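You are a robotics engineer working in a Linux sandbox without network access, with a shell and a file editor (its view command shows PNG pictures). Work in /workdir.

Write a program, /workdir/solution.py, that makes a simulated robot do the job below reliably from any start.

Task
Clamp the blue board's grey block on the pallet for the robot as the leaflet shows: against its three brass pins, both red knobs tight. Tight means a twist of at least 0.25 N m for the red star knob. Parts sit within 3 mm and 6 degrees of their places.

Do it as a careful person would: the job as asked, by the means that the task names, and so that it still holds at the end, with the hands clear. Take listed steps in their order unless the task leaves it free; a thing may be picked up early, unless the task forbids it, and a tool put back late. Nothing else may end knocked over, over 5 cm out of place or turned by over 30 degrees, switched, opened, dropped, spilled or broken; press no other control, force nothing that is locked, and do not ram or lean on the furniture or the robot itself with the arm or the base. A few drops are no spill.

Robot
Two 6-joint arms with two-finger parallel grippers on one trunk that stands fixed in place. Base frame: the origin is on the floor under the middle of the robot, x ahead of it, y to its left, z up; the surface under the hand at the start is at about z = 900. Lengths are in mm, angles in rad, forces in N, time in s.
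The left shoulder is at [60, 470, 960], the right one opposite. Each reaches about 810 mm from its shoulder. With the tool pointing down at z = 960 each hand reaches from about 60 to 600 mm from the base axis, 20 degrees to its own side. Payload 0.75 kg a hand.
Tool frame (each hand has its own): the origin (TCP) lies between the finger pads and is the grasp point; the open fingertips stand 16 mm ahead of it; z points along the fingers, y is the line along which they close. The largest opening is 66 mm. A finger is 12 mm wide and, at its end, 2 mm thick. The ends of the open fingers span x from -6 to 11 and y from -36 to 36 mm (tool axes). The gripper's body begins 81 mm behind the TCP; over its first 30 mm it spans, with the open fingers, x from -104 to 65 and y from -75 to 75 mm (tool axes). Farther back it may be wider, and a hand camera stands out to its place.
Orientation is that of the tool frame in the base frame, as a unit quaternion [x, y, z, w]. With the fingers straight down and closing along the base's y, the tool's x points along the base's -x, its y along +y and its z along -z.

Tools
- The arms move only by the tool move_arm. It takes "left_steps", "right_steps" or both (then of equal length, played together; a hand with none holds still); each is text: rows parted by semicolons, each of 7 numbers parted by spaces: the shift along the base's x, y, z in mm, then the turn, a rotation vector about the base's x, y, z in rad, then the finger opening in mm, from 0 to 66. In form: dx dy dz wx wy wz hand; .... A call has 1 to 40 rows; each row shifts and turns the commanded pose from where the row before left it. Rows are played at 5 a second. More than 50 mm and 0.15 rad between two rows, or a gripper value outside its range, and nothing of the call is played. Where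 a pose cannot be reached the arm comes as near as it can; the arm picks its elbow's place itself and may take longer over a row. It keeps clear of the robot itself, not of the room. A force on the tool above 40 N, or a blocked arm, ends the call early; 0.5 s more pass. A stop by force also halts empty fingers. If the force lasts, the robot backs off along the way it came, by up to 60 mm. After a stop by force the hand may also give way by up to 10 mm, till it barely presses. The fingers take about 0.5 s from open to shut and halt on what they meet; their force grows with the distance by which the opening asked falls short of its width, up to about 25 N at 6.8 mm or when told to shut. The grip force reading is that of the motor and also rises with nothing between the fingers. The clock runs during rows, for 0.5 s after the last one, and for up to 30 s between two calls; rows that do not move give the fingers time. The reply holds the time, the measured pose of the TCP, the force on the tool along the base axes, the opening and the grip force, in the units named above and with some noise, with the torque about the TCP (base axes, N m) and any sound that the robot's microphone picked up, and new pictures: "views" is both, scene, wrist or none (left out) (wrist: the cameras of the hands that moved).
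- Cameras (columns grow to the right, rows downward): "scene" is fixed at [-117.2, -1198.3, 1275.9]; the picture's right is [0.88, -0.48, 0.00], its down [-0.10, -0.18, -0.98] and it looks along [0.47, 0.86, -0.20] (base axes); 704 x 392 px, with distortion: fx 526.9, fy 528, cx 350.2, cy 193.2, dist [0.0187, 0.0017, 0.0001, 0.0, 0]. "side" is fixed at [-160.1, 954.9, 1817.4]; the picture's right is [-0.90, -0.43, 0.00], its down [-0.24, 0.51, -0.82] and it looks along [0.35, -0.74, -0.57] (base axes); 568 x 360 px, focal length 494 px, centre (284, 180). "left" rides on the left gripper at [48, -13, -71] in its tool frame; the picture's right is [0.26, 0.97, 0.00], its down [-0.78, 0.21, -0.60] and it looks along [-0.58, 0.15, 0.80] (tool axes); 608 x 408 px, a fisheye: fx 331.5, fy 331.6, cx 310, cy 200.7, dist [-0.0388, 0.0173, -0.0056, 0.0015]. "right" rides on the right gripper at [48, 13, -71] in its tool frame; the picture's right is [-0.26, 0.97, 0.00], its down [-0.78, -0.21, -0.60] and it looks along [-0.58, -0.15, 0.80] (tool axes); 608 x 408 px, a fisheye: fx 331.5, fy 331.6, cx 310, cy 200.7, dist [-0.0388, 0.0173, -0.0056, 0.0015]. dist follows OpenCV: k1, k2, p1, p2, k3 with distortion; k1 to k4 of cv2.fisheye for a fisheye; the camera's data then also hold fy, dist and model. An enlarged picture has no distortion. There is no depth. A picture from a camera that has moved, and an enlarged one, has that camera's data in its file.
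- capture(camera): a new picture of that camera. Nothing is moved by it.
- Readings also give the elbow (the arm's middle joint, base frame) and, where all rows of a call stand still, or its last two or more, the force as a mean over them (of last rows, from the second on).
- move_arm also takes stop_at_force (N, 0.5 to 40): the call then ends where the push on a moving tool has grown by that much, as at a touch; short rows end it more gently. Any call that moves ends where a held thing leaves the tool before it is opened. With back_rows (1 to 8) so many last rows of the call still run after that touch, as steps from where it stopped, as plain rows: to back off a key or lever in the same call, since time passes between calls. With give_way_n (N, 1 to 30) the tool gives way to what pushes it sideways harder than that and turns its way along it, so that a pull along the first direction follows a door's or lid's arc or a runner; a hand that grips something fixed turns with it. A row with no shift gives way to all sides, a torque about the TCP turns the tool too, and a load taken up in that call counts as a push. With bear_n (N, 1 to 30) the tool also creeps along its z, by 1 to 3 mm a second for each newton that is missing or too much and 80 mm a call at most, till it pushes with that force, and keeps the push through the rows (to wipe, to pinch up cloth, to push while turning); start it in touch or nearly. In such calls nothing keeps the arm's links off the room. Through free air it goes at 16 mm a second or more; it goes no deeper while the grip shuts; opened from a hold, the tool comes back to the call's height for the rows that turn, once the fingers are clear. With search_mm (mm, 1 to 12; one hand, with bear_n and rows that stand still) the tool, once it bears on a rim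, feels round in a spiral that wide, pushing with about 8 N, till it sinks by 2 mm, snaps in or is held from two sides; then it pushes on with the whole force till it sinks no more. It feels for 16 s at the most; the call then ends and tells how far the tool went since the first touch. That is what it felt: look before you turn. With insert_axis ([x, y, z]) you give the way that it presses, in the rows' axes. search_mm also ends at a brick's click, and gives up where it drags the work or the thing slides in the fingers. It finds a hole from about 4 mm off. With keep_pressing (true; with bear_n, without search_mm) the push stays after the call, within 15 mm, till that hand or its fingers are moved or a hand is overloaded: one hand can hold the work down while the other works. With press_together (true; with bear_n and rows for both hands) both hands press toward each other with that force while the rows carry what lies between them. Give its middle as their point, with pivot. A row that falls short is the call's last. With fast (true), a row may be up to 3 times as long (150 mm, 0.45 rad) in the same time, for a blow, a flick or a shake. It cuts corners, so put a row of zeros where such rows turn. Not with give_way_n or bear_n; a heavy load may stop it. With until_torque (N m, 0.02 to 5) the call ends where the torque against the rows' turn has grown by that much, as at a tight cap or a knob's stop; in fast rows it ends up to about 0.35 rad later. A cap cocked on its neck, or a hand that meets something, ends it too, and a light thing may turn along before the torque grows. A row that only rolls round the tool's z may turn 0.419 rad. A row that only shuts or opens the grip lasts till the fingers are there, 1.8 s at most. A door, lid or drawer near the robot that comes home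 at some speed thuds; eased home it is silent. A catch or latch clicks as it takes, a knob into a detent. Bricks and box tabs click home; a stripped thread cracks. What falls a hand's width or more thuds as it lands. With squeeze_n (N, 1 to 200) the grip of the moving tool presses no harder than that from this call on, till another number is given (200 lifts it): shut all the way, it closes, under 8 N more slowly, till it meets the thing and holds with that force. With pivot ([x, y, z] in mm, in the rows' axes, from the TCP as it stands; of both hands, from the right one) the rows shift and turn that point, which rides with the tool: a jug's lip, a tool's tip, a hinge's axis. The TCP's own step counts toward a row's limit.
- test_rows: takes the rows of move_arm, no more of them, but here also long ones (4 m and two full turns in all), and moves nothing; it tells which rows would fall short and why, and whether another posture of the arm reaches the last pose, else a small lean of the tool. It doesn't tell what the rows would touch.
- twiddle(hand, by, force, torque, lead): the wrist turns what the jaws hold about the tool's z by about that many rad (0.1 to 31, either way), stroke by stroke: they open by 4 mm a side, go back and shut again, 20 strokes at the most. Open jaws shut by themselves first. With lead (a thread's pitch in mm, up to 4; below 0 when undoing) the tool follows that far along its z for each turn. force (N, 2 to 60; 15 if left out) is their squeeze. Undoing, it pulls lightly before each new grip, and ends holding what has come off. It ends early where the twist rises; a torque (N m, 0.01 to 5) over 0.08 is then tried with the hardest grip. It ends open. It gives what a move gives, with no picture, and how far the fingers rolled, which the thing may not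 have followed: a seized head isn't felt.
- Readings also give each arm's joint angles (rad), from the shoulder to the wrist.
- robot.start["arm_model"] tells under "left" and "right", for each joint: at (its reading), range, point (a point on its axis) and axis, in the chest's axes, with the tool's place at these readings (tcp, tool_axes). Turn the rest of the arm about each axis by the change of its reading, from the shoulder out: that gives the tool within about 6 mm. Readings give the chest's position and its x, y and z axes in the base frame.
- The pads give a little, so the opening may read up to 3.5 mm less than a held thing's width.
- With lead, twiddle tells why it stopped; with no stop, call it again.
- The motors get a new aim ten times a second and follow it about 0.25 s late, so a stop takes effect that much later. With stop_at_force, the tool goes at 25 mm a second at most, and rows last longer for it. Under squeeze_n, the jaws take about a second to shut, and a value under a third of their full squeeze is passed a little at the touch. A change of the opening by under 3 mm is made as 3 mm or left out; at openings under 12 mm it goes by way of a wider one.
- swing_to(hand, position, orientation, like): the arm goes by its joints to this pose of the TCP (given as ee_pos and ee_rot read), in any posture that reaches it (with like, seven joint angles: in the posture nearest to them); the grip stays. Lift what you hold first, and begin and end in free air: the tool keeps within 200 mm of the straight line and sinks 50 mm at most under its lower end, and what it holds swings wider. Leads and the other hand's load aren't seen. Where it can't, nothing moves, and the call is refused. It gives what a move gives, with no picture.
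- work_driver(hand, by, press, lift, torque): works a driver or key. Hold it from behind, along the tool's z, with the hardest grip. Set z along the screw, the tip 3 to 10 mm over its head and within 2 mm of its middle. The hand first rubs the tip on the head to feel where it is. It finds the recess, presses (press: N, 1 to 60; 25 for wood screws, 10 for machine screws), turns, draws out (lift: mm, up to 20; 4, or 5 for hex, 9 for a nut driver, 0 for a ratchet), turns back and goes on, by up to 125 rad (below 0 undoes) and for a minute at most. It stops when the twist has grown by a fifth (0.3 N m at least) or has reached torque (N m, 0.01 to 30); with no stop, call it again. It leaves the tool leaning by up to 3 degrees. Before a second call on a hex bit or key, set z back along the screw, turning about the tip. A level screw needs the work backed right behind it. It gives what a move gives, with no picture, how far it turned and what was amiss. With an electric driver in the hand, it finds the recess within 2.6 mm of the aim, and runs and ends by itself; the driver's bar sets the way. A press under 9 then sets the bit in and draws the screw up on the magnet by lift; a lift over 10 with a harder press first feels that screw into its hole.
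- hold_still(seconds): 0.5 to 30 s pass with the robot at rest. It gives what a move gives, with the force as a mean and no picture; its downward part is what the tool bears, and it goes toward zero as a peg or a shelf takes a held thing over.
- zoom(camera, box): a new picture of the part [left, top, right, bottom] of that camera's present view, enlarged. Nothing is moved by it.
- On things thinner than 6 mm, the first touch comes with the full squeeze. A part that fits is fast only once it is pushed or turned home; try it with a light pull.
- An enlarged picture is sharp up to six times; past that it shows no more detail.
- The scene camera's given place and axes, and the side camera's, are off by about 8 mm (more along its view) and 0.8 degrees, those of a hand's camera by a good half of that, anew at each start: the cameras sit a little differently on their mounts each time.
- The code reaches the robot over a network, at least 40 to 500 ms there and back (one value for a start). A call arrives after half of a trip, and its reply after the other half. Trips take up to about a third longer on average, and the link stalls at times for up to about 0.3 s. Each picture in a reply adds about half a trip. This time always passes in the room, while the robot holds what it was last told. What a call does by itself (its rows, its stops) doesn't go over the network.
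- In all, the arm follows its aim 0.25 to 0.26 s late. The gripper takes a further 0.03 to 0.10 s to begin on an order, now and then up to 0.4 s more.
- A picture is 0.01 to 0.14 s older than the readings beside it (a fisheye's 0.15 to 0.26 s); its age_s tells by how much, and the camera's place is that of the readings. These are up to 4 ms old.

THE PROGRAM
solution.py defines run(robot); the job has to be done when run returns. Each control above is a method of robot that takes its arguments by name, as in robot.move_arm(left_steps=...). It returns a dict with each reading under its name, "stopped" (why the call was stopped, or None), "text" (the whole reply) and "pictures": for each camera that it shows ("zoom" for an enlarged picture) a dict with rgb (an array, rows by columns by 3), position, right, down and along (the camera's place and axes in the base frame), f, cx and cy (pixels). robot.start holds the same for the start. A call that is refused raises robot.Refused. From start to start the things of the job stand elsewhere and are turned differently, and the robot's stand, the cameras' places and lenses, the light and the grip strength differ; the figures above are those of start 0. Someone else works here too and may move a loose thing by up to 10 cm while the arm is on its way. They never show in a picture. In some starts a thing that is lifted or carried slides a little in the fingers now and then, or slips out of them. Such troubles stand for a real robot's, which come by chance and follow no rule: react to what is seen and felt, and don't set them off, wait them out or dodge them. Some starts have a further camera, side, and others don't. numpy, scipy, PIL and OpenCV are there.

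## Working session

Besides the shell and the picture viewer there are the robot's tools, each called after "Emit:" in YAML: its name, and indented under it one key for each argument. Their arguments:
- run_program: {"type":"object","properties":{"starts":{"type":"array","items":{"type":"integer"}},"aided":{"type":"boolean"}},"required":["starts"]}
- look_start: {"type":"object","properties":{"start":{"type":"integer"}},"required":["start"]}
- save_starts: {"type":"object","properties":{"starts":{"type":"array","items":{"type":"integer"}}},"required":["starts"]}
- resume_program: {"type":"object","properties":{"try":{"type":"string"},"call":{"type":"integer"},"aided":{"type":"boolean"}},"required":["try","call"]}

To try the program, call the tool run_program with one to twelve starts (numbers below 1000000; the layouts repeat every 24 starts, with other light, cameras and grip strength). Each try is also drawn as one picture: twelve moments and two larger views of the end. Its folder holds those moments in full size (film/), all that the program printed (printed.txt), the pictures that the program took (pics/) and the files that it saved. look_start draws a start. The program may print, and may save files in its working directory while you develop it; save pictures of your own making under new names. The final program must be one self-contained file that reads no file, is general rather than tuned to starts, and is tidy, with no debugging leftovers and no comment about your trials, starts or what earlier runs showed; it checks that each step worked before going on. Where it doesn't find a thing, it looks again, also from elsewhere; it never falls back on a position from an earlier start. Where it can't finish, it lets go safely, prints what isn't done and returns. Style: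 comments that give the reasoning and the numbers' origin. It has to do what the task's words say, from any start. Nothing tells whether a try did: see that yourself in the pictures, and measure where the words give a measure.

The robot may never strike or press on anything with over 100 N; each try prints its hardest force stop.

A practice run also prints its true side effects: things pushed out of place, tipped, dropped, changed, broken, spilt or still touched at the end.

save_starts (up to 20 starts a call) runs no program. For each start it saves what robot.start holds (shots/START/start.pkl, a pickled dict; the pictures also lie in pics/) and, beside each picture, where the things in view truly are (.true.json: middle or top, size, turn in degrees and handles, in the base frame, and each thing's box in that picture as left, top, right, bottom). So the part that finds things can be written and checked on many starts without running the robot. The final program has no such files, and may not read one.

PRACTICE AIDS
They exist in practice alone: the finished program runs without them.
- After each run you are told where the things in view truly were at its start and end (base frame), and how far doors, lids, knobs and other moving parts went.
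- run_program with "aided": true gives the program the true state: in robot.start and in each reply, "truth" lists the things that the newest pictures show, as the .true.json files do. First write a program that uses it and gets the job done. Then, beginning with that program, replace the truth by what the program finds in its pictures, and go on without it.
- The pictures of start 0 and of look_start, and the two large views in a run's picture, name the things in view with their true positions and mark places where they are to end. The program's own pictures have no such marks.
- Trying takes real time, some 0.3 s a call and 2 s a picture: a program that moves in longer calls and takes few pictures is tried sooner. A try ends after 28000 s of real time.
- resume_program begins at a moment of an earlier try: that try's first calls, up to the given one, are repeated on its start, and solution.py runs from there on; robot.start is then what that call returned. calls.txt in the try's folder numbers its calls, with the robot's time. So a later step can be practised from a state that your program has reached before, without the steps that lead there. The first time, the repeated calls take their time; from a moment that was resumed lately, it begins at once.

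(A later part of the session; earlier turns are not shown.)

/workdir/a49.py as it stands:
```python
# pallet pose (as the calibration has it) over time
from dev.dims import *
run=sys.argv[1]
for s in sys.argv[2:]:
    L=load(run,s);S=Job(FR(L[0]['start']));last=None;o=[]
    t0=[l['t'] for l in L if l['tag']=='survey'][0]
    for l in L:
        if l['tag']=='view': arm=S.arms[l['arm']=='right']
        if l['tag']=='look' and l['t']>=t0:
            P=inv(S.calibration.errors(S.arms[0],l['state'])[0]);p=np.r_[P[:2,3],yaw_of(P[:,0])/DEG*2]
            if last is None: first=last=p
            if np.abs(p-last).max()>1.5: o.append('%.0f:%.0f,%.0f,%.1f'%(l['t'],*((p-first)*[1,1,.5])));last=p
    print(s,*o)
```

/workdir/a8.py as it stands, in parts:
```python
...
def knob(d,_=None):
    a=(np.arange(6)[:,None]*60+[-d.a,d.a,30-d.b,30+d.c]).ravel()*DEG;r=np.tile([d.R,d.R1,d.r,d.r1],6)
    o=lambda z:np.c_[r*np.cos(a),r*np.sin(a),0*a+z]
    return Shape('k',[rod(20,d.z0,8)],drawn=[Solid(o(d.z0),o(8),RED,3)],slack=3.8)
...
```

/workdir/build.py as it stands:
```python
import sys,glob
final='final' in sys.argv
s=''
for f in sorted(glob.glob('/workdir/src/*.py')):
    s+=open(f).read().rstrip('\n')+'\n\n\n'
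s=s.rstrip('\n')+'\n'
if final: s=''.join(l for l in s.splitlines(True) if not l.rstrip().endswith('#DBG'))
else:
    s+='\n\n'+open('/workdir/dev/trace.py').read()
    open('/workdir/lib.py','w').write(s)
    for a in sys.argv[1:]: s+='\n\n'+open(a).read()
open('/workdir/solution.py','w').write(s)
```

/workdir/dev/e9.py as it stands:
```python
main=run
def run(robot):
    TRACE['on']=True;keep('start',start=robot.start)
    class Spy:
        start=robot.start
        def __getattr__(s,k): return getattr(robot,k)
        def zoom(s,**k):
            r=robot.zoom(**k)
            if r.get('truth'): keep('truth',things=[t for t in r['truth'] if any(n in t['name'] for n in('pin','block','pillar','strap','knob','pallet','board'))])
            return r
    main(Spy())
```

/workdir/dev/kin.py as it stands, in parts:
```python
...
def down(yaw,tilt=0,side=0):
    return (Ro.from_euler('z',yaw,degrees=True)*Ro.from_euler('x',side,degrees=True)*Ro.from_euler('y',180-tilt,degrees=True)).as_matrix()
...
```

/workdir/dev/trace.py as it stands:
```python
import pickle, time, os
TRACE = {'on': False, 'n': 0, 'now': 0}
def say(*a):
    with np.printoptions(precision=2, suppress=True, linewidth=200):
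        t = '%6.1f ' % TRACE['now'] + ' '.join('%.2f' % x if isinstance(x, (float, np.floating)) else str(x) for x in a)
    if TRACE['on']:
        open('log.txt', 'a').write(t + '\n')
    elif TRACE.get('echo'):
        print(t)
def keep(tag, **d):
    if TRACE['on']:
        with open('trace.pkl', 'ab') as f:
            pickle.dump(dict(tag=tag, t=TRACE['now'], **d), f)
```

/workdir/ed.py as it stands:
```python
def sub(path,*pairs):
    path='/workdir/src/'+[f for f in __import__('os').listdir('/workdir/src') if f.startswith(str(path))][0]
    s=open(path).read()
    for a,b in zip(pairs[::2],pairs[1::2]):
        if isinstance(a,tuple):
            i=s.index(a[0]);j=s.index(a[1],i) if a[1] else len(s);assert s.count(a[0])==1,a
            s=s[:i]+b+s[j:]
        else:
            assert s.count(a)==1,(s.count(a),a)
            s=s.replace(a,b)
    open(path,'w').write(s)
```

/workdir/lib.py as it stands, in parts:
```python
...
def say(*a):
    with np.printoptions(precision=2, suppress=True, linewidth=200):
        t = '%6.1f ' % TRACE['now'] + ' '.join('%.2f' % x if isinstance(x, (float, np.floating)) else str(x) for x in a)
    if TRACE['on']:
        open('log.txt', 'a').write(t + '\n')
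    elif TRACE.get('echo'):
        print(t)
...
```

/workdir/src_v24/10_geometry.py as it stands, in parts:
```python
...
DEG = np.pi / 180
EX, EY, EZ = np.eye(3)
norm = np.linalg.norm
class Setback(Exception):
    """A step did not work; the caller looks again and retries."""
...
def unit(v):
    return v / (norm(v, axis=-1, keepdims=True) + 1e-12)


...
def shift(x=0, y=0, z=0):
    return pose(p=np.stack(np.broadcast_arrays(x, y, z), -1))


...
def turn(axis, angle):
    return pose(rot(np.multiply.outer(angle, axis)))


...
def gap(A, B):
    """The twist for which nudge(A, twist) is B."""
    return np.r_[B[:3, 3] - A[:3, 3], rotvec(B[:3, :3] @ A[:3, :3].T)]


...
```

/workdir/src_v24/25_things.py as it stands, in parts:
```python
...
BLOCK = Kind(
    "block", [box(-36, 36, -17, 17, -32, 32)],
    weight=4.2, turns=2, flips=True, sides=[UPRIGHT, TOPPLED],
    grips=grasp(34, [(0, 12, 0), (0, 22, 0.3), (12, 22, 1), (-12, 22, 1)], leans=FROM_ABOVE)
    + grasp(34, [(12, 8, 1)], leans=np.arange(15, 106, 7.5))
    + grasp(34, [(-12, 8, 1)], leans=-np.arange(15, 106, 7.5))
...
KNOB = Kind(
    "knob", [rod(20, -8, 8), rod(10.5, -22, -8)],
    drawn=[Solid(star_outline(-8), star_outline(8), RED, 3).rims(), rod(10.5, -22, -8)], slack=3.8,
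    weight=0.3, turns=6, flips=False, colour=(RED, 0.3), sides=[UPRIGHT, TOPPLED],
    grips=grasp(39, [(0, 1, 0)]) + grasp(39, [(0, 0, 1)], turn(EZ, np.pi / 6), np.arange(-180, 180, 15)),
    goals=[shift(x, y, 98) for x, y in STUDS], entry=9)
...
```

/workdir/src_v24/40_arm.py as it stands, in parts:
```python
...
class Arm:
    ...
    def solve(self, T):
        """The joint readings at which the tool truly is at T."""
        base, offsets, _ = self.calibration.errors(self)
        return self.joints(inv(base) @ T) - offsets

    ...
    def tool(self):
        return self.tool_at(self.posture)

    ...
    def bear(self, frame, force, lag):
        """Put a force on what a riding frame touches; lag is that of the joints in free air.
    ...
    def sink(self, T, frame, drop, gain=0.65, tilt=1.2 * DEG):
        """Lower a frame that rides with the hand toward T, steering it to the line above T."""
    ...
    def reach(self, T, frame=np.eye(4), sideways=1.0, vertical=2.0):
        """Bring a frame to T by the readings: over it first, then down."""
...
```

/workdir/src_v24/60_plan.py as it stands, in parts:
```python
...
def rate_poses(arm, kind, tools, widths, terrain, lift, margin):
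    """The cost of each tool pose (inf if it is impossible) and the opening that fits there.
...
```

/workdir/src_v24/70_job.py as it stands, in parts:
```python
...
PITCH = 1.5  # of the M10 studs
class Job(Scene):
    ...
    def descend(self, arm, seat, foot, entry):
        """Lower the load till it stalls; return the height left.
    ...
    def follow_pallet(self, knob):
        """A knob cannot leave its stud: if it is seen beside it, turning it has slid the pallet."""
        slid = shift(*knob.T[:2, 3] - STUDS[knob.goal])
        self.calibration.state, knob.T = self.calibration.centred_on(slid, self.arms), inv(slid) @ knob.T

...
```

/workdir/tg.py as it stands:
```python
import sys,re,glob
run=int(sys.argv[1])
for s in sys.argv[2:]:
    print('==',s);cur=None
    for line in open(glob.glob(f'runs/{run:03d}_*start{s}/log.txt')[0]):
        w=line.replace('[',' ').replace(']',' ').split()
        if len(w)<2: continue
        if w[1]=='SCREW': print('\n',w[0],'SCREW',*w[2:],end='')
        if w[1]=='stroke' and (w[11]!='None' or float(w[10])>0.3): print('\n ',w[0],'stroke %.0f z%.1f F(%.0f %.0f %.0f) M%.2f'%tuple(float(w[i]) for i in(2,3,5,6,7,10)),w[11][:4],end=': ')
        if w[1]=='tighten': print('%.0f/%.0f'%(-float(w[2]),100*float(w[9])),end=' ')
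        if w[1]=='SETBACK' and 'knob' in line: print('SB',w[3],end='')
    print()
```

```bash
cd /workdir && cat > p2.py <<'EOF'
from ed import sub
sub(60,
('''    rated = np.array([rate_poses(arm, kind, T @ grips''','''class Station'''),
'''    tools = (place.T @ turn(EZ, turns))[:, None] @ grips
    rated = np.array([rate_poses(arm, kind, each, widths, terrain, place.entry + 8, margin) for each in tools])
    # The wrist's roll ends at half a turn either way; a jump in its angle means that the turn crosses that end.
    jumps = np.ptp(arm.solve(tools)[..., 5], axis=0) > 2
    return np.where(jumps, np.inf, rated[:, 0].max(0) + place.cost), rated[:, 1].min(0)


''')
sub(40,
'path, leads = np.vstack([self.posture, *postures]), [self.lead]','path, leads = np.unwrap([self.posture, *postures], axis=0), [self.lead]',
'postures = np.vstack([self.posture, postures])','postures = np.unwrap([self.posture, *postures], axis=0)')
sub(70,
('''        if special is BLOCK:
            # Down past''','''        # A hole takes what comes'''),
'''        if special is BLOCK:
            return self.butt(arm, seat, foot)
''',
'''    @staticmethod
    def swing(arm, axis, angle, begin=None, **options):
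        """Turn the hand about an upright axis, rising or sinking as the thread does; return the turn."""
        angles = np.linspace(0, angle, int(abs(angle) / 0.05) + 2)
        screw = shift(*axis[:2], PITCH * angles / (2 * np.pi)) @ turn(EZ, angles) @ shift(*-axis[:2])
''',
'''    def butt(self, arm, seat, foot):
        """Bring the block down past the pins with 2.5 mm to spare, then against them; tell whether it stands."""
        for height in 32, 8:
            arm.reach(shift(-2.5, -2.5, height) @ seat, foot, 1, 3)
        beyond = shift(0.7, 0.7) @ seat
        for _ in range(2):
            arm.sink(beyond, foot, 0)
        height, lag = self.descend(arm, beyond, foot, -np.inf)
        if abs(height) > 3.5:
            return False
        # A leaning hand slides back as it sets down. The block slides at about 2.5 N, the pallet at 10.
        for force in 2.5, 4, 5.5, 0.5:
            short = gap(seat, arm.tool @ foot)[:2] < 0
            arm.bear(foot, np.r_[np.where(short, force, 0.5), -BLOCK.weight], lag)
            say("      butt", force, gap(seat, arm.tool @ foot) * [1, 1, 1, 57, 57, 57], arm.force)  #DBG
        return True

    @staticmethod
    def swing(arm, axis, angle, begin=None, aside=(0, 0), **options):
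        """Turn the hand about an upright axis, rising or sinking as the thread does; return the turn.

        Over the first 25 degrees it also moves aside by that much.
        """
        angles = np.linspace(0, angle, int(abs(angle) / 0.05) + 2)
        middles = axis[:2] + np.outer(np.minimum(np.abs(angles) / (25 * DEG), 1), aside)
        screw = shift(*middles.T, PITCH * angles / (2 * np.pi)) @ turn(EZ, angles) @ shift(*-axis[:2])
''',
('''        arm.bear(foot, 7 * EZ, lag)''','''        arm.bear(foot, np.zeros(3), lag)
        return caught'''),
'''        # Friction takes an unknown share of the pull, which so has to grow till it shows in the reading.
        for force in 7, 12, 17:
            arm.bear(foot, force * EZ, lag)
            say("      pull", arm.tool[2, 3] - level, arm.push, arm.force)  #DBG
            caught = arm.tool[2, 3] < level + 3
            if not caught or arm.push < -6:
                break
''',
'''axis, yaw = KNOB.goals[knob.goal][:3, 3], None''','''axis, yaw, creep = KNOB.goals[knob.goal][:3, 3], None, np.zeros(2)''',
'''                    raise Setback("the hand has lost the knob")
            self.follow_pallet(knob)
''','''                    raise Setback("the hand has lost the knob")
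                creep += knob.T[:2, 3] - axis[:2]
            self.follow_pallet(knob)
''',
'''            yaw = start + self.swing(arm, axis, low - start, pace=25, until_torque=0.3)
''','''            # The hand's true arc is a mm or two off the planned one. If that makes the pallet creep, lean against it.
            aside = -unit(creep) * np.clip(0.8 * (norm(creep) - 1), 0, 3)
            yaw = start + self.swing(arm, axis, low - start, aside=aside, pace=25, until_torque=0.3)
''',
'''say("   stroke", (yaw - start) / DEG, knob.T[2, 3], arm.width, arm.force, arm.torque, arm.stopped)''','''say("   stroke", (yaw - start) / DEG, knob.T[2, 3], arm.width, arm.force, arm.torque, arm.stopped, creep)''',
('''        """Mark the parts that are at a goal''','''            for number, goal in enumerate'''),
'''        """Mark the parts that are at a goal, with some of the task's 3 mm and 6 degrees in hand."""
        for part in self.parts:
            # A part in a hole, on a stud or under a clamp is surer of its place than any view is.
            leeway, part.goal = 1 if part.goal is None else 2.5, None
            # A block that does not touch its pins is set anew, unless that has failed a few times.
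            aside = 7.5 if part.kind is not BLOCK else 1.7 if leeway == 1 and self.failures < 4 else 2.5 * leeway
            limits = np.array([aside, aside, 2.5 * leeway])
''')
EOF
python3 p2.py && python3 build.py dev/e9.py && python3 -c "import solution" && export OMP_NUM_THREADS=1 OPENBLAS_NUM_THREADS=1 && (python3 a16.py 0 2 > o1.txt 2>&1 & python3 a16.py 9 11 > o2.txt 2>&1; wait); cat o1.txt o2.txt | sed 's/knob[0-9].* str:[^ ]* kno/kno/'
```

```text
Traceback (most recent call last):
  File "/workdir/a16.py", line 16, in <module>
    try: S.assemble()
         ~~~~~~~~~~^^
  File "/workdir/lib.py", line 1918, in assemble
    self.advance(left[0])
    ~~~~~~~~~~~~^^^^^^^^^
  File "/workdir/lib.py", line 1894, in advance
    offers = [plan(self, part, wishes, margin, max(self.failures - 2, 0))
              ~~~~^^^^^^^^^^^^^^^^^^^^^^^^^^^^^^^^^^^^^^^^^^^^^^^^^^^^^^^
  File "/workdir/lib.py", line 1554, in plan
    start = station(Place(part.T, kind.entry * kind.round, None))
  File "/workdir/lib.py", line 1522, in __init__
    rated = np.array([rate_place(arm, kind, place, grips, widths, terrain, margin) for arm in arms])
                      ~~~~~~~~~~^^^^^^^^^^^^^^^^^^^^^^^^^^^^^^^^^^^^^^^^^^^^^^^^^^
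  File "/workdir/lib.py", line 1513, in rate_place
    jumps = np.ptp(arm.solve(tools)[..., 5], axis=0) > 2
                   ~~~~~~~~~^^^^^^^
  File "/workdir/lib.py", line 820, in solve
    return self.joints(inv(base) @ T) - offsets
           ~~~~~~~~~~~^^^^^^^^^^^^^^^
  File "/workdir/lib.py", line 803, in joints
    W = turn(EY, -lean - bend) @ turn(EZ, -yaw_of(wrist)) @ T
        ~~~~^^^^^^^^^^^^^^^^^^
  File "/workdir/lib.py", line 51, in turn
    return pose(rot(np.multiply.outer(angle, axis)))
                ~~~^^^^^^^^^^^^^^^^^^^^^^^^^^^^^^^^
  File "/workdir/lib.py", line 43, in rot
    return Rotation.from_rotvec(vector).as_matrix()
           ~~~~~~~~~~~~~~~~~~~~^^^^^^^^
  File "scipy/spatial/transform/_rotation.pyx", line 1280, in scipy.spatial.transform._rotation.Rotation.from_rotvec
ValueError: Expected `rot_vec` to have shape (3,) or (N, 3), got (1, 2016, 3)
Traceback (most recent call last):
  File "/workdir/a16.py", line 16, in <module>
    try: S.assemble()
         ~~~~~~~~~~^^
  File "/workdir/lib.py", line 1918, in assemble
    self.advance(left[0])
    ~~~~~~~~~~~~^^^^^^^^^
  File "/workdir/lib.py", line 1894, in advance
    offers = [plan(self, part, wishes, margin, max(self.failures - 2, 0))
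              ~~~~^^^^^^^^^^^^^^^^^^^^^^^^^^^^^^^^^^^^^^^^^^^^^^^^^^^^^^^
  File "/workdir/lib.py", line 1554, in plan
    start = station(Place(part.T, kind.entry * kind.round, None))
  File "/workdir/lib.py", line 1522, in __init__
    rated = np.array([rate_place(arm, kind, place, grips, widths, terrain, margin) for arm in arms])
                      ~~~~~~~~~~^^^^^^^^^^^^^^^^^^^^^^^^^^^^^^^^^^^^^^^^^^^^^^^^^^
  File "/workdir/lib.py", line 1513, in rate_place
    jumps = np.ptp(arm.solve(tools)[..., 5], axis=0) > 2
                   ~~~~~~~~~^^^^^^^
  File "/workdir/lib.py", line 820, in solve
    return self.joints(inv(base) @ T) - offsets
           ~~~~~~~~~~~^^^^^^^^^^^^^^^
  File "/workdir/lib.py", line 803, in joints
    W = turn(EY, -lean - bend) @ turn(EZ, -yaw_of(wrist)) @ T
        ~~~~^^^^^^^^^^^^^^^^^^
  File "/workdir/lib.py", line 51, in turn
    return pose(rot(np.multiply.outer(angle, axis)))
                ~~~^^^^^^^^^^^^^^^^^^^^^^^^^^^^^^^^
  File "/workdir/lib.py", line 43, in rot
    return Rotation.from_rotvec(vector).as_matrix()
           ~~~~~~~~~~~~~~~~~~~~^^^^^^^^
  File "scipy/spatial/transform/_rotation.pyx", line 1280, in scipy.spatial.transform._rotation.Rotation.from_rotvec
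ValueError: Expected `rot_vec` to have shape (3,) or (N, 3), got (1, 2016, 3)
```

```bash
cd /workdir && cat > p2.py <<'EOF'
from ed import sub
sub(60,'np.ptp(arm.solve(tools)[..., 5], axis=0) > 2','np.ptp([arm.solve(each)[:, 5] for each in tools], axis=0) > 2')
sub(70,('        for force in 2.5, 4, 5.5, 0.5:','''        return True

    @staticmethod'''),
'''        for force in 2.5, 4, 5.5:
            short = gap(seat, arm.tool @ foot)[:2] < -0.2
            say("      butt", force, gap(seat, arm.tool @ foot) * [1, 1, 1, 57, 57, 57], arm.force)  #DBG
            if not short.any():
                break
            arm.bear(foot, np.r_[force * short, -BLOCK.weight], lag)
            say("      pushed", gap(seat, arm.tool @ foot) * [1, 1, 1, 57, 57, 57], arm.force)  #DBG
            arm.bear(foot, -BLOCK.weight * EZ, lag)
''')
EOF
python3 p2.py && python3 build.py dev/e9.py && python3 -c "import solution" && export OMP_NUM_THREADS=1 OPENBLAS_NUM_THREADS=1 && (python3 a16.py 0 2 > o1.txt 2>&1 & python3 a16.py 9 11 > o2.txt 2>&1; wait); cat o1.txt o2.txt | sed 's/knob[0-9].* str:[^ ]* kno/kno/' | tail -8
```

```text
0 kno:r52/52 [l45 150] kno:r30/30 [r45 125] 33 33
2 kno:r23/22 kno:l7/7 [l8 185] kno:r7/7 kno:l30/30 [l38 115] 22 35
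9 strap2 strap5 block1 handle0 tin0 kno:r7/8 kno:l38/38 [l52 95] kno:r44/45 [r52 85] 65 40
11 kno:r0/0 kno:l15/15 [l23 170] kno:r37/38 [r52 110] 21 55
```

Emit:
run_program:
  starts: [18,19,20,21,22,23,39,36]
  aided: false

```text
start 18: the program ran to its end; ended at 1638 s after 987 calls; force stops 0; side effects: none; picture: runs/025_start18/film.png
truly, at the start (base frame, mm): brass stop pin middle [352.0, -150.0, 919.0], turned 139.0 degrees; brass stop pin middle [368.0, -261.0, 925.0], turned -88.0 degrees; brass stop pin middle [370.0, -311.0, 925.0], turned -88.0 degrees; small grey block middle [428.0, -259.0, 952.0], turned -88.0 degrees; heel pillar middle [486.0, -211.0, 952.0], turned -88.0 degrees; black clamp strap middle [373.0, -421.0, 933.0], turned -88.0 degrees; heel pillar middle [547.0, -158.0, 943.0], turned -85.0 degrees; black clamp strap middle [433.0, -419.0, 933.0], turned -88.0 degrees; red star knob middle [496.0, -361.0, 935.0], turned -88.0 degrees; red star knob middle [499.0, -441.0, 935.0], turned -88.0 degrees; clamp kit board middle [431.0, -334.0, 913.0], turned -88.0 degrees; red T-handle vice wrench middle [649.0, -301.0, 912.0], turned -85.0 degrees; swarf tin middle [640.0, -420.0, 925.0], turned -90.0 degrees; blue shop rag middle [672.0, 318.0, 901.0], its own corners [[556.0, 427.0, 901.0], [562.0, 209.0, 901.0], [782.0, 214.0, 901.0], [776.0, 431.0, 901.0]], 100% lying open; job card middle [620.0, 650.0, 840.0], turned -94.0 degrees; steel pallet middle [510.0, 20.0, 955.0], turned -90.0 degrees
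truly, at the end (base frame, mm): brass stop pin middle [509.0, 66.0, 929.0], turned 131.0 degrees; brass stop pin middle [535.0, 44.0, 929.0], turned -70.0 degrees; brass stop pin middle [536.0, 0.0, 929.0], turned 21.0 degrees; small grey block middle [509.0, 22.0, 956.0], turned -88.0 degrees; heel pillar middle [508.0, 124.0, 956.0], turned 156.0 degrees; black clamp strap middle [511.0, -46.0, 994.0], turned -90.0 degrees; heel pillar middle [512.0, -80.0, 956.0], turned -83.0 degrees; black clamp strap middle [508.0, 90.0, 994.0], turned 91.0 degrees; red star knob middle [508.0, 88.0, 1015.0], turned -20.0 degrees; red star knob middle [511.0, -44.0, 1015.0], turned 115.0 degrees; clamp kit board middle [431.0, -334.0, 913.0], turned -88.0 degrees; swarf tin middle [640.0, -420.0, 925.0], turned -90.0 degrees; red T-handle vice wrench middle [649.0, -301.0, 912.0], turned -85.0 degrees; paint brush middle [630.0, -610.0, 908.0], turned -82.0 degrees
truly, parts that move: front vice jaw slides from -12 (shut) to 22 (open) mm: 0 at the start, 0 to 0 on the way, 0 at the end; red plate lock lever turns from 0 (shut) to 60 (open) degrees: 0 at the start, 0 to 0 on the way, 0 at the end
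The block is clamped.

start 19: the program ran to its end; ended at 1471 s after 901 calls; force stops 0; side effects: none; picture: runs/025_start19/film.png
truly, at the start (base frame, mm): brass stop pin middle [313.0, -212.0, 925.0], turned -85.0 degrees; brass stop pin middle [317.0, -262.0, 925.0], turned -85.0 degrees; brass stop pin middle [322.0, -311.0, 925.0], turned -85.0 degrees; small grey block middle [377.0, -256.0, 952.0], turned -85.0 degrees; heel pillar middle [450.0, -150.0, 943.0], turned 88.0 degrees; black clamp strap middle [330.0, -421.0, 933.0], turned -85.0 degrees; heel pillar middle [438.0, -266.0, 952.0], turned -85.0 degrees; black clamp strap middle [389.0, -416.0, 933.0], turned -85.0 degrees; red star knob middle [449.0, -355.0, 935.0], turned -85.0 degrees; red star knob middle [456.0, -435.0, 935.0], turned -85.0 degrees; clamp kit board middle [384.0, -331.0, 913.0], turned -85.0 degrees; swarf tin middle [590.0, -420.0, 925.0], turned -90.0 degrees; swarf curl middle [597.0, -420.0, 909.0], turned -87.0 degrees; paint brush middle [580.0, -610.0, 908.0], turned -82.0 degrees; swarf curl middle [610.0, -423.0, 909.0], turned -81.0 degrees; red T-handle vice wrench middle [599.0, -301.0, 912.0], turned -85.0 degrees
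truly, at the end (base frame, mm): brass stop pin middle [455.0, 67.0, 929.0], turned -104.0 degrees; brass stop pin middle [480.0, 45.0, 929.0], turned -79.0 degrees; brass stop pin middle [481.0, 2.0, 929.0], turned 2.0 degrees; small grey block middle [456.0, 23.0, 956.0], turned -88.0 degrees; heel pillar middle [458.0, -79.0, 956.0], turned 96.0 degrees; black clamp strap middle [457.0, -45.0, 994.0], turned -89.0 degrees; heel pillar middle [453.0, 125.0, 956.0], turned -157.0 degrees; black clamp strap middle [454.0, 91.0, 994.0], turned 91.0 degrees; red star knob middle [457.0, -43.0, 1015.0], turned 51.0 degrees; red star knob middle [454.0, 89.0, 1015.0], turned 21.0 degrees; clamp kit board middle [384.0, -331.0, 913.0], turned -85.0 degrees; swarf tin middle [590.0, -420.0, 925.0], turned -90.0 degrees; red T-handle vice wrench middle [599.0, -301.0, 912.0], turned -85.0 degrees; paint brush middle [580.0, -610.0, 908.0], turned -82.0 degrees; blue shop rag middle [622.0, 318.0, 901.0], its own corners [[506.0, 427.0, 901.0], [512.0, 209.0, 901.0], [732.0, 214.0, 901.0], [726.0, 432.0, 901.0]], 100% lying open
Setback: the right arm was stopped: stopped in row 5 (right hand): the held thing left the tool; the commanded pose is now the measured one.
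Setback: the left arm was stopped: stopped in row 6 (left hand): the held thing left the tool; the commanded pose is now the measured one.
The block is clamped.

start 20: the program ran to its end; ended at 1440 s after 801 calls; force stops 0; side effects: none; picture: runs/025_start20/film.png
truly, at the start (base frame, mm): brass stop pin middle [366.0, -91.0, 919.0], turned 34.0 degrees; brass stop pin middle [339.0, -188.0, 925.0], turned -90.0 degrees; brass stop pin middle [339.0, -238.0, 925.0], turned -90.0 degrees; small grey block middle [399.0, -187.0, 952.0], turned -90.0 degrees; heel pillar middle [282.0, -227.0, 943.0], turned -133.0 degrees; black clamp strap middle [337.0, -348.0, 933.0], turned -90.0 degrees; heel pillar middle [278.0, -148.0, 943.0], turned -85.0 degrees; black clamp strap middle [397.0, -347.0, 933.0], turned -90.0 degrees; red star knob middle [462.0, -292.0, 935.0], turned -90.0 degrees; red star knob middle [462.0, -372.0, 935.0], turned -90.0 degrees; clamp kit board middle [399.0, -262.0, 913.0], turned -90.0 degrees; blue shop rag middle [622.0, 368.0, 901.0], its own corners [[506.0, 477.0, 901.0], [512.0, 259.0, 901.0], [732.0, 264.0, 901.0], [726.0, 481.0, 901.0]], 100% lying open; swarf tin middle [590.0, -370.0, 925.0], turned -90.0 degrees; red T-handle vice wrench middle [599.0, -251.0, 912.0], turned -85.0 degrees; swarf curl middle [610.0, -373.0, 909.0], turned -81.0 degrees; paint brush middle [580.0, -560.0, 908.0], turned -82.0 degrees
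truly, at the end (base frame, mm): brass stop pin middle [460.0, 113.0, 929.0], turned -8.0 degrees; brass stop pin middle [485.0, 91.0, 929.0], turned -11.0 degrees; brass stop pin middle [485.0, 47.0, 929.0], turned -146.0 degrees; small grey block middle [460.0, 69.0, 956.0], turned -90.0 degrees; heel pillar middle [459.0, -33.0, 956.0], turned 20.0 degrees; black clamp strap middle [459.0, 1.0, 994.0], turned -90.0 degrees; heel pillar middle [460.0, 171.0, 956.0], turned -145.0 degrees; black clamp strap middle [459.0, 137.0, 994.0], turned 89.0 degrees; red star knob middle [460.0, 135.0, 1015.0], turned 24.0 degrees; red star knob middle [459.0, 3.0, 1015.0], turned -57.0 degrees; clamp kit board middle [399.0, -262.0, 913.0], turned -90.0 degrees; paint brush middle [580.0, -560.0, 908.0], turned -82.0 degrees; swarf tin middle [590.0, -370.0, 925.0], turned -90.0 degrees; red T-handle vice wrench middle [599.0, -251.0, 912.0], turned -85.0 degrees; blue shop rag middle [622.0, 368.0, 901.0], its own corners [[506.0, 477.0, 901.0], [512.0, 259.0, 901.0], [732.0, 264.0, 901.0], [726.0, 481.0, 901.0]], 100% lying open
truly, parts that move: front vice jaw slides from -12 (shut) to 22 (open) mm: 0 at the start, 0 to 0 on the way, 0 at the end
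The block is clamped.

start 21: the program ran to its end; ended at 1489 s after 685 calls; force stops 0; side effects: none; picture: runs/025_start21/film.png
truly, at the start (base frame, mm): brass stop pin middle [330.0, 15.0, 925.0], turned -90.0 degrees; brass stop pin middle [280.0, 24.0, 919.0], turned -165.0 degrees; brass stop pin middle [281.0, -80.0, 919.0], turned -134.0 degrees; small grey block middle [390.0, -35.0, 952.0], turned -90.0 degrees; heel pillar middle [358.0, 57.0, 943.0], turned 8.0 degrees; black clamp strap middle [328.0, -195.0, 933.0], turned -90.0 degrees; heel pillar middle [450.0, -50.0, 952.0], turned -90.0 degrees; black clamp strap middle [388.0, -195.0, 933.0], turned -90.0 degrees; red star knob middle [453.0, -140.0, 935.0], turned -90.0 degrees; red star knob middle [453.0, -220.0, 935.0], turned -90.0 degrees; clamp kit board middle [390.0, -110.0, 913.0], turned -90.0 degrees; steel pallet middle [460.0, 220.0, 955.0], turned -90.0 degrees; red T-handle vice wrench middle [599.0, -101.0, 912.0], turned -85.0 degrees; swarf curl middle [570.0, -220.0, 909.0], turned -99.0 degrees; pallet leaflet middle [692.0, 183.0, 1033.0], turned -91.0 degrees; swarf tin middle [590.0, -220.0, 925.0], turned -90.0 degrees
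truly, at the end (base frame, mm): brass stop pin middle [485.0, 198.0, 929.0], turned -48.0 degrees; brass stop pin middle [486.0, 242.0, 929.0], turned 168.0 degrees; brass stop pin middle [460.0, 265.0, 929.0], turned 33.0 degrees; small grey block middle [460.0, 221.0, 956.0], turned -91.0 degrees; heel pillar middle [460.0, 322.0, 956.0], turned 54.0 degrees; black clamp strap middle [459.0, 152.0, 994.0], turned -89.0 degrees; heel pillar middle [460.0, 118.0, 956.0], turned -124.0 degrees; black clamp strap middle [459.0, 288.0, 994.0], turned 90.0 degrees; red star knob middle [460.0, 154.0, 1015.0], turned 8.0 degrees; red star knob middle [460.0, 286.0, 1015.0], turned -111.0 degrees; paint brush middle [580.0, -410.0, 908.0], turned -82.0 degrees; steel pallet middle [460.0, 220.0, 955.0], turned -90.0 degrees; blue shop rag middle [622.0, 518.0, 901.0], its own corners [[506.0, 627.0, 901.0], [512.0, 409.0, 901.0], [732.0, 414.0, 901.0], [726.0, 632.0, 901.0]], 100% lying open
Setback: a knob is not where it was.
The block is clamped.

start 22: the program ran to its end; ended at 1532 s after 866 calls; force stops 0; side effects: none; picture: runs/025_start22/film.png
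truly, at the start (base frame, mm): brass stop pin middle [283.0, -46.0, 919.0], turned 110.0 degrees; brass stop pin middle [282.0, -113.0, 919.0], turned 135.0 degrees; brass stop pin middle [276.0, -215.0, 919.0], turned -104.0 degrees; small grey block middle [390.0, -135.0, 952.0], turned -90.0 degrees; heel pillar middle [505.0, -341.0, 943.0], turned 88.0 degrees; black clamp strap middle [328.0, -295.0, 933.0], turned -90.0 degrees; heel pillar middle [536.0, -125.0, 911.0], turned 86.0 degrees; black clamp strap middle [388.0, -295.0, 933.0], turned -90.0 degrees; red star knob middle [453.0, -240.0, 935.0], turned -90.0 degrees; red star knob middle [453.0, -320.0, 935.0], turned -90.0 degrees; clamp kit board middle [390.0, -210.0, 913.0], turned -90.0 degrees; blue shop rag middle [622.0, 418.0, 901.0], its own corners [[506.0, 527.0, 901.0], [512.0, 309.0, 901.0], [732.0, 314.0, 901.0], [726.0, 532.0, 901.0]], 100% lying open; red T-handle vice wrench middle [599.0, -201.0, 912.0], turned -85.0 degrees; swarf tin middle [590.0, -320.0, 925.0], turned -90.0 degrees; swarf curl middle [610.0, -323.0, 909.0], turned -81.0 degrees; steel pallet middle [460.0, 120.0, 955.0], turned -90.0 degrees
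truly, at the end (base frame, mm): brass stop pin middle [485.0, 142.0, 929.0], turned 101.0 degrees; brass stop pin middle [460.0, 165.0, 929.0], turned 126.0 degrees; brass stop pin middle [486.0, 98.0, 929.0], turned -47.0 degrees; small grey block middle [459.0, 121.0, 956.0], turned 91.0 degrees; heel pillar middle [460.0, 222.0, 956.0], turned 170.0 degrees; black clamp strap middle [460.0, 52.0, 994.0], turned -90.0 degrees; heel pillar middle [460.0, 18.0, 956.0], turned 63.0 degrees; black clamp strap middle [459.0, 188.0, 994.0], turned 90.0 degrees; red star knob middle [460.0, 186.0, 1015.0], turned 24.0 degrees; red star knob middle [460.0, 54.0, 1015.0], turned -23.0 degrees; clamp kit board middle [390.0, -210.0, 913.0], turned -90.0 degrees; paint brush middle [580.0, -510.0, 908.0], turned -82.0 degrees; swarf tin middle [590.0, -320.0, 925.0], turned -90.0 degrees; blue shop rag middle [622.0, 418.0, 901.0], its own corners [[506.0, 527.0, 901.0], [512.0, 309.0, 901.0], [732.0, 314.0, 901.0], [726.0, 532.0, 901.0]], 100% lying open; swarf curl middle [610.0, -323.0, 909.0], turned -81.0 degrees
truly, parts that move: front vice jaw slides from -12 (shut) to 22 (open) mm: 0 at the start, 0 to 0 on the way, 0 at the end
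The block is clamped.

start 23: the program ran to its end; ended at 1630 s after 948 calls; force stops 0; side effects: none; picture: runs/025_start23/film.png
truly, at the start (base frame, mm): brass stop pin middle [380.0, -185.0, 925.0], turned -90.0 degrees; brass stop pin middle [332.0, -206.0, 919.0], turned 5.0 degrees; brass stop pin middle [380.0, -285.0, 925.0], turned -90.0 degrees; small grey block middle [440.0, -235.0, 952.0], turned -90.0 degrees; heel pillar middle [518.0, -122.0, 926.0], turned -39.0 degrees; black clamp strap middle [378.0, -395.0, 933.0], turned -90.0 degrees; heel pillar middle [500.0, -250.0, 952.0], turned -90.0 degrees; black clamp strap middle [438.0, -395.0, 933.0], turned -90.0 degrees; red star knob middle [503.0, -340.0, 935.0], turned -90.0 degrees; red star knob middle [503.0, -420.0, 935.0], turned -90.0 degrees; clamp kit board middle [440.0, -310.0, 913.0], turned -90.0 degrees; red T-handle vice wrench middle [649.0, -301.0, 912.0], turned -85.0 degrees; blue shop rag middle [672.0, 318.0, 901.0], its own corners [[556.0, 427.0, 901.0], [562.0, 209.0, 901.0], [782.0, 214.0, 901.0], [776.0, 432.0, 901.0]], 100% lying open; job card middle [620.0, 650.0, 840.0], turned -94.0 degrees; steel pallet middle [510.0, 20.0, 955.0], turned -90.0 degrees; swarf tin middle [640.0, -420.0, 925.0], turned -90.0 degrees
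truly, at the end (base frame, mm): brass stop pin middle [535.0, 43.0, 929.0], turned -88.0 degrees; brass stop pin middle [510.0, 65.0, 929.0], turned -11.0 degrees; brass stop pin middle [535.0, -1.0, 929.0], turned 1.0 degrees; small grey block middle [509.0, 21.0, 956.0], turned 89.0 degrees; heel pillar middle [509.0, 123.0, 956.0], turned 147.0 degrees; black clamp strap middle [510.0, -47.0, 994.0], turned -89.0 degrees; heel pillar middle [511.0, -81.0, 956.0], turned -65.0 degrees; black clamp strap middle [510.0, 88.0, 994.0], turned 93.0 degrees; red star knob middle [510.0, -45.0, 1015.0], turned -64.0 degrees; red star knob middle [509.0, 87.0, 1015.0], turned 36.0 degrees; clamp kit board middle [440.0, -310.0, 913.0], turned -90.0 degrees; swarf tin middle [640.0, -420.0, 925.0], turned -90.0 degrees; swarf curl middle [647.0, -420.0, 909.0], turned -87.0 degrees; red T-handle vice wrench middle [649.0, -301.0, 912.0], turned -85.0 degrees
truly, parts that move: front vice jaw slides from -12 (shut) to 22 (open) mm: 0 at the start, 0 to 0 on the way, 0 at the end
The block is clamped.

start 39: the program ran to its end; ended at 1480 s after 900 calls; force stops 0; side effects: none; picture: runs/025_start39/film.png
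truly, at the start (base frame, mm): brass stop pin middle [384.0, -92.0, 919.0], turned 32.0 degrees; brass stop pin middle [328.0, -144.0, 919.0], turned -150.0 degrees; brass stop pin middle [380.0, -235.0, 925.0], turned -90.0 degrees; small grey block middle [440.0, -185.0, 952.0], turned -90.0 degrees; heel pillar middle [500.0, -140.0, 952.0], turned -90.0 degrees; black clamp strap middle [378.0, -345.0, 933.0], turned -90.0 degrees; heel pillar middle [523.0, -91.0, 943.0], turned 113.0 degrees; black clamp strap middle [438.0, -345.0, 933.0], turned -90.0 degrees; red star knob middle [503.0, -290.0, 935.0], turned -90.0 degrees; red star knob middle [503.0, -370.0, 935.0], turned -90.0 degrees; clamp kit board middle [440.0, -260.0, 913.0], turned -90.0 degrees; steel pallet middle [510.0, 70.0, 955.0], turned -90.0 degrees; red T-handle vice wrench middle [649.0, -251.0, 912.0], turned -85.0 degrees; swarf tin middle [640.0, -370.0, 925.0], turned -90.0 degrees
truly, at the end (base frame, mm): brass stop pin middle [510.0, 114.0, 929.0], turned 34.0 degrees; brass stop pin middle [535.0, 92.0, 929.0], turned -142.0 degrees; brass stop pin middle [536.0, 48.0, 929.0], turned 35.0 degrees; small grey block middle [510.0, 70.0, 956.0], turned -89.0 degrees; heel pillar middle [510.0, 172.0, 956.0], turned -58.0 degrees; black clamp strap middle [510.0, 1.0, 994.0], turned -90.0 degrees; heel pillar middle [510.0, -32.0, 956.0], turned 100.0 degrees; black clamp strap middle [511.0, 138.0, 994.0], turned 90.0 degrees; red star knob middle [510.0, 136.0, 1015.0], turned -38.0 degrees; red star knob middle [510.0, 4.0, 1015.0], turned -54.0 degrees; clamp kit board middle [440.0, -260.0, 913.0], turned -90.0 degrees; paint brush middle [630.0, -560.0, 908.0], turned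 -82.0 degrees; swarf tin middle [640.0, -370.0, 925.0], turned -90.0 degrees
truly, parts that move: front vice jaw slides from -12 (shut) to 22 (open) mm: 0 at the start, 0 to 0 on the way, 0 at the end; red plate lock lever turns from 0 (shut) to 60 (open) degrees: 0 at the start, 0 to 0 on the way, 0 at the end
Setback: a strap is not where it was.
The block is clamped.

start 36: the program ran to its end; ended at 1280 s after 755 calls; force stops 0; side effects: none; picture: runs/025_start36/film.png
truly, at the start (base frame, mm): brass stop pin middle [284.0, 52.0, 919.0], turned -78.0 degrees; brass stop pin middle [330.0, -54.0, 925.0], turned -89.0 degrees; brass stop pin middle [332.0, -104.0, 925.0], turned -89.0 degrees; small grey block middle [390.0, -52.0, 952.0], turned -89.0 degrees; heel pillar middle [437.0, 65.0, 923.0], turned 177.0 degrees; black clamp strap middle [333.0, -214.0, 933.0], turned -89.0 degrees; heel pillar middle [368.0, 51.0, 943.0], turned -50.0 degrees; black clamp strap middle [393.0, -212.0, 933.0], turned -89.0 degrees; red star knob middle [456.0, -156.0, 935.0], turned -89.0 degrees; red star knob middle [458.0, -236.0, 935.0], turned -89.0 degrees; clamp kit board middle [392.0, -127.0, 913.0], turned -89.0 degrees; steel pallet middle [460.0, 220.0, 955.0], turned -90.0 degrees; red T-handle vice wrench middle [599.0, -101.0, 912.0], turned -85.0 degrees; pallet leaflet middle [664.0, 187.0, 1033.0], turned -92.0 degrees; swarf tin middle [590.0, -220.0, 925.0], turned -90.0 degrees
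truly, at the end (base frame, mm): brass stop pin middle [486.0, 242.0, 929.0], turned -91.0 degrees; brass stop pin middle [486.0, 198.0, 929.0], turned -145.0 degrees; brass stop pin middle [460.0, 265.0, 929.0], turned -128.0 degrees; small grey block middle [460.0, 221.0, 956.0], turned -89.0 degrees; heel pillar middle [460.0, 322.0, 956.0], turned 34.0 degrees; black clamp strap middle [459.0, 288.0, 994.0], turned 90.0 degrees; heel pillar middle [460.0, 118.0, 956.0], turned -42.0 degrees; black clamp strap middle [459.0, 152.0, 994.0], turned -89.0 degrees; red star knob middle [460.0, 154.0, 1015.0], turned -173.0 degrees; red star knob middle [460.0, 286.0, 1015.0], turned -35.0 degrees; steel pallet middle [460.0, 220.0, 955.0], turned -90.0 degrees; paint brush middle [580.0, -410.0, 908.0], turned -82.0 degrees; blue shop rag middle [622.0, 518.0, 901.0], its own corners [[506.0, 627.0, 901.0], [512.0, 409.0, 901.0], [732.0, 414.0, 901.0], [726.0, 632.0, 901.0]], 100% lying open; clamp kit board middle [392.0, -127.0, 913.0], turned -89.0 degrees
truly, parts that move: front vice jaw slides from -12 (shut) to 22 (open) mm: 0 at the start, 0 to 0 on the way, 0 at the end
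Setback: a strap is not where it was.
Setback: the left arm was stopped: stopped in row 6 (left hand): the held thing left the tool; the commanded pose is now the measured one.
Setback: a knob is not in the fingers.
The block is clamped.
```

```bash
cd /workdir; cp -r src src_v25; S="18 19 20 21 22 23 39 36"; python3 tg.py 25 $S | grep -v "^$"; python3 a49.py 25 $S; for s in $S; do echo "== $s"; grep "butt\|pushed\|refit.*block\|pull\|PECK" runs/025_start$s/log.txt | awk '{gsub(/[][]/," ")} /butt/{printf "b(%.1f %.1f) ",$4,$5} /pushed/{printf "p(%.1f %.1f) ",$3,$4} /refit/{printf "r(%.1f %.1f) ",$(NF-5),$(NF-4)} /pull/{printf "pull%.0f/%.0f ",$3,$4} /PECK/{printf "PECK%.0f ",$1}'; echo; done
```

```text
== 18
 863.5 SCREW left 52.50 385.00 255.00
  1151.0 stroke -11 z98.3 F(0 2 -0) M-0.37 stop: 1/33 4/41 7/55 9/57 11/56 
 1218.1 SCREW right 52.50 455.00 350.00
  1579.3 stroke -89 z97.9 F(-6 -10 -1) M0.40 None: 
  1590.5 stroke -2 z97.9 F(-0 2 0) M-0.39 stop: 1/30 4/42 6/52 8/59 11/56 
== 19
 827.1 SCREW left 45.00 390.00 245.00
  1079.6 stroke -78 z98.2 F(-1 2 4) M-0.38 stop: 1/36 3/56 6/46 8/53 10/59 12/78 15/84 
 1153.8 SCREW right 45.00 470.00 345.00
  1424.3 stroke -41 z97.5 F(-0 2 1) M-0.39 stop: 1/61 3/66 
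== 20
 754.6 SCREW left 22.50 400.00 240.00
  989.2 stroke -137 z98.1 F(4 -2 6) M-0.39 stop: 0/40 2/60 4/66 6/69 
 1051.9 SCREW right 52.50 460.00 360.00
  1374.7 stroke -88 z97.9 F(-2 -5 -1) M0.47 None: 
  1384.7 stroke -2 z97.6 F(-3 0 -4) M-0.45 stop: 1/54 3/47 6/54 8/55 10/66 13/68 
== 21
 805.6 SCREW left 0.00 500.00 180.00
  1012.9 stroke -269 z99.3 F(1 0 2) M-0.19 stop: -0/24 1/40 3/51 5/55 7/61 9/64 SB knob
 1145.0 SCREW left 15.00 405.00 240.00
  1429.0 stroke -116 z98.6 F(-0 1 3) M-0.20 stop: -0/21 1/34 3/43 6/50 7/49 10/55 12/61 14/69 
== 22
 841.5 SCREW left 0.00 480.00 160.00
  1033.5 stroke -261 z98.7 F(1 -0 1) M-0.27 stop: -0/13 1/36 3/41 5/50 7/59 9/66 11/66 
 1175.9 SCREW left 37.50 370.00 255.00
  1484.1 stroke -11 z98.0 F(0 0 -0) M-0.35 stop: 1/33 3/45 6/56 8/56 11/57 13/61 15/59 
== 23
 859.7 SCREW left 45.00 380.00 265.00
  1157.2 stroke -60 z98.1 F(2 2 5) M-0.37 stop: 1/45 4/55 6/62 8/58 
 1225.5 SCREW right 52.50 455.00 350.00
  1567.5 stroke -89 z97.8 F(-7 -8 -1) M0.43 None: 
  1581.1 stroke -1 z97.5 F(-2 0 -4) M-0.46 stop: 1/34 4/40 7/62 9/49 
== 39
 752.4 SCREW left 37.50 390.00 255.00
  1018.6 stroke -23 z97.9 F(0 1 -0) M-0.30 stop: 1/32 4/36 6/48 8/49 10/49 13/49 15/52 17/58 20/67 22/71 
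 1086.2 SCREW right 60.00 450.00 360.00
  1422.8 stroke -89 z97.7 F(-7 -10 1) M0.54 None: 
  1431.7 stroke -2 z96.8 F(-4 -3 -2) M-0.45 stop: 1/57 3/65 6/51 8/56 10/58 13/67 15/71 
== 36
 673.1 SCREW left 0.00 495.00 175.00
  855.4 stroke -253 z99.0 F(-3 3 0) M-0.20 stop: -0/13 0/49 2/61 5/68 SB knob
 988.8 SCREW left 15.00 410.00 235.00
  1221.8 stroke -138 z98.5 F(0 0 2) M-0.19 stop: 0/15 1/31 3/40 6/44 9/42 
  1239.2 stroke -3 z98.0 F(-2 3 -1) M-0.50 stop: -0/9 0/53 2/64 4/65 
18 901:1,2,0.0 1081:-0,3,0.0 1163:-1,2,1.0 1237:2,3,1.1 1490:1,2,1.1
19 432:1,-2,-0.1 928:-0,0,-0.2 977:-3,2,-0.2 1007:-5,3,-0.2 1095:-4,2,1.0
20 1156:-1,2,0.2 1401:-3,2,0.0 1416:-2,-1,-0.2
21 1030:0,2,0.1
22
23 563:1,-2,-0.1 1146:-0,0,-0.1 1483:2,-0,0.4
39 240:-0,-2,-0.2
36
== 18
PECK148 r(0.2 1.3) r(-0.9 0.7) r(-0.5 -2.3) b(-0.4 0.7) p(-0.1 1.7) b(0.1 2.5) r(-0.7 -0.3) PECK572 PECK586 pull0/-8 pull-0/2 pull0/0 pull1/-17 r(0.1 0.4) 
== 19
PECK138 r(-0.4 0.0) r(0.2 -0.9) r(0.0 0.7) b(0.3 -0.1) r(-0.0 0.3) pull-0/-9 pull-0/-8 r(-0.1 -0.4) 
== 20
r(-0.2 0.9) r(0.1 -0.4) r(-0.4 -0.1) b(0.4 -0.2) r(0.4 -0.3) pull-0/-2 pull0/-9 pull-1/-9 r(-0.2 -0.1) 
== 21
r(0.6 0.7) b(-0.8 1.5) p(-0.5 2.2) b(-0.7 2.5) p(-0.1 3.1) b(-0.2 3.7) p(2.0 4.4) r(0.1 1.2) pull-0/-6 pull-0/-1 pull-1/-2 pull-0/-9 r(0.1 -0.7) 
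== 22
PECK222 r(-0.4 0.6) r(0.8 1.4) r(0.5 -0.3) b(-0.3 -0.1) p(0.0 0.4) b(-0.1 0.5) r(-1.2 -0.5) pull-0/-17 pull22/-3 pull-0/-2 pull-0/-3 pull-0/-9 r(-0.2 0.6) 
== 23
PECK208 r(0.1 -0.6) r(0.5 1.3) r(-0.5 -1.2) b(-2.8 1.1) p(-3.2 2.1) b(-3.5 3.8) p(-3.2 4.5) b(-4.4 6.0) p(-4.2 7.0) r(-7.2 -0.8) r(-0.4 -0.1) b(-0.8 0.5) p(-0.5 1.2) b(-0.7 2.2) p(-0.6 2.9) b(-1.1 3.8) p(-0.2 4.5) r(-0.9 -0.2) pull0/-10 pull-0/-8 r(0.3 0.7) 
== 39
r(0.2 -1.0) r(-1.1 -0.3) r(-0.2 -0.2) b(0.2 0.1) r(-0.3 -0.4) pull0/-12 pull-0/-1 pull-0/-6 r(0.2 -0.1) 
== 36
r(0.5 0.8) b(0.1 1.4) r(-0.5 0.7) pull0/-5 pull0/-8 pull0/-15 r(0.2 -0.1) 
```

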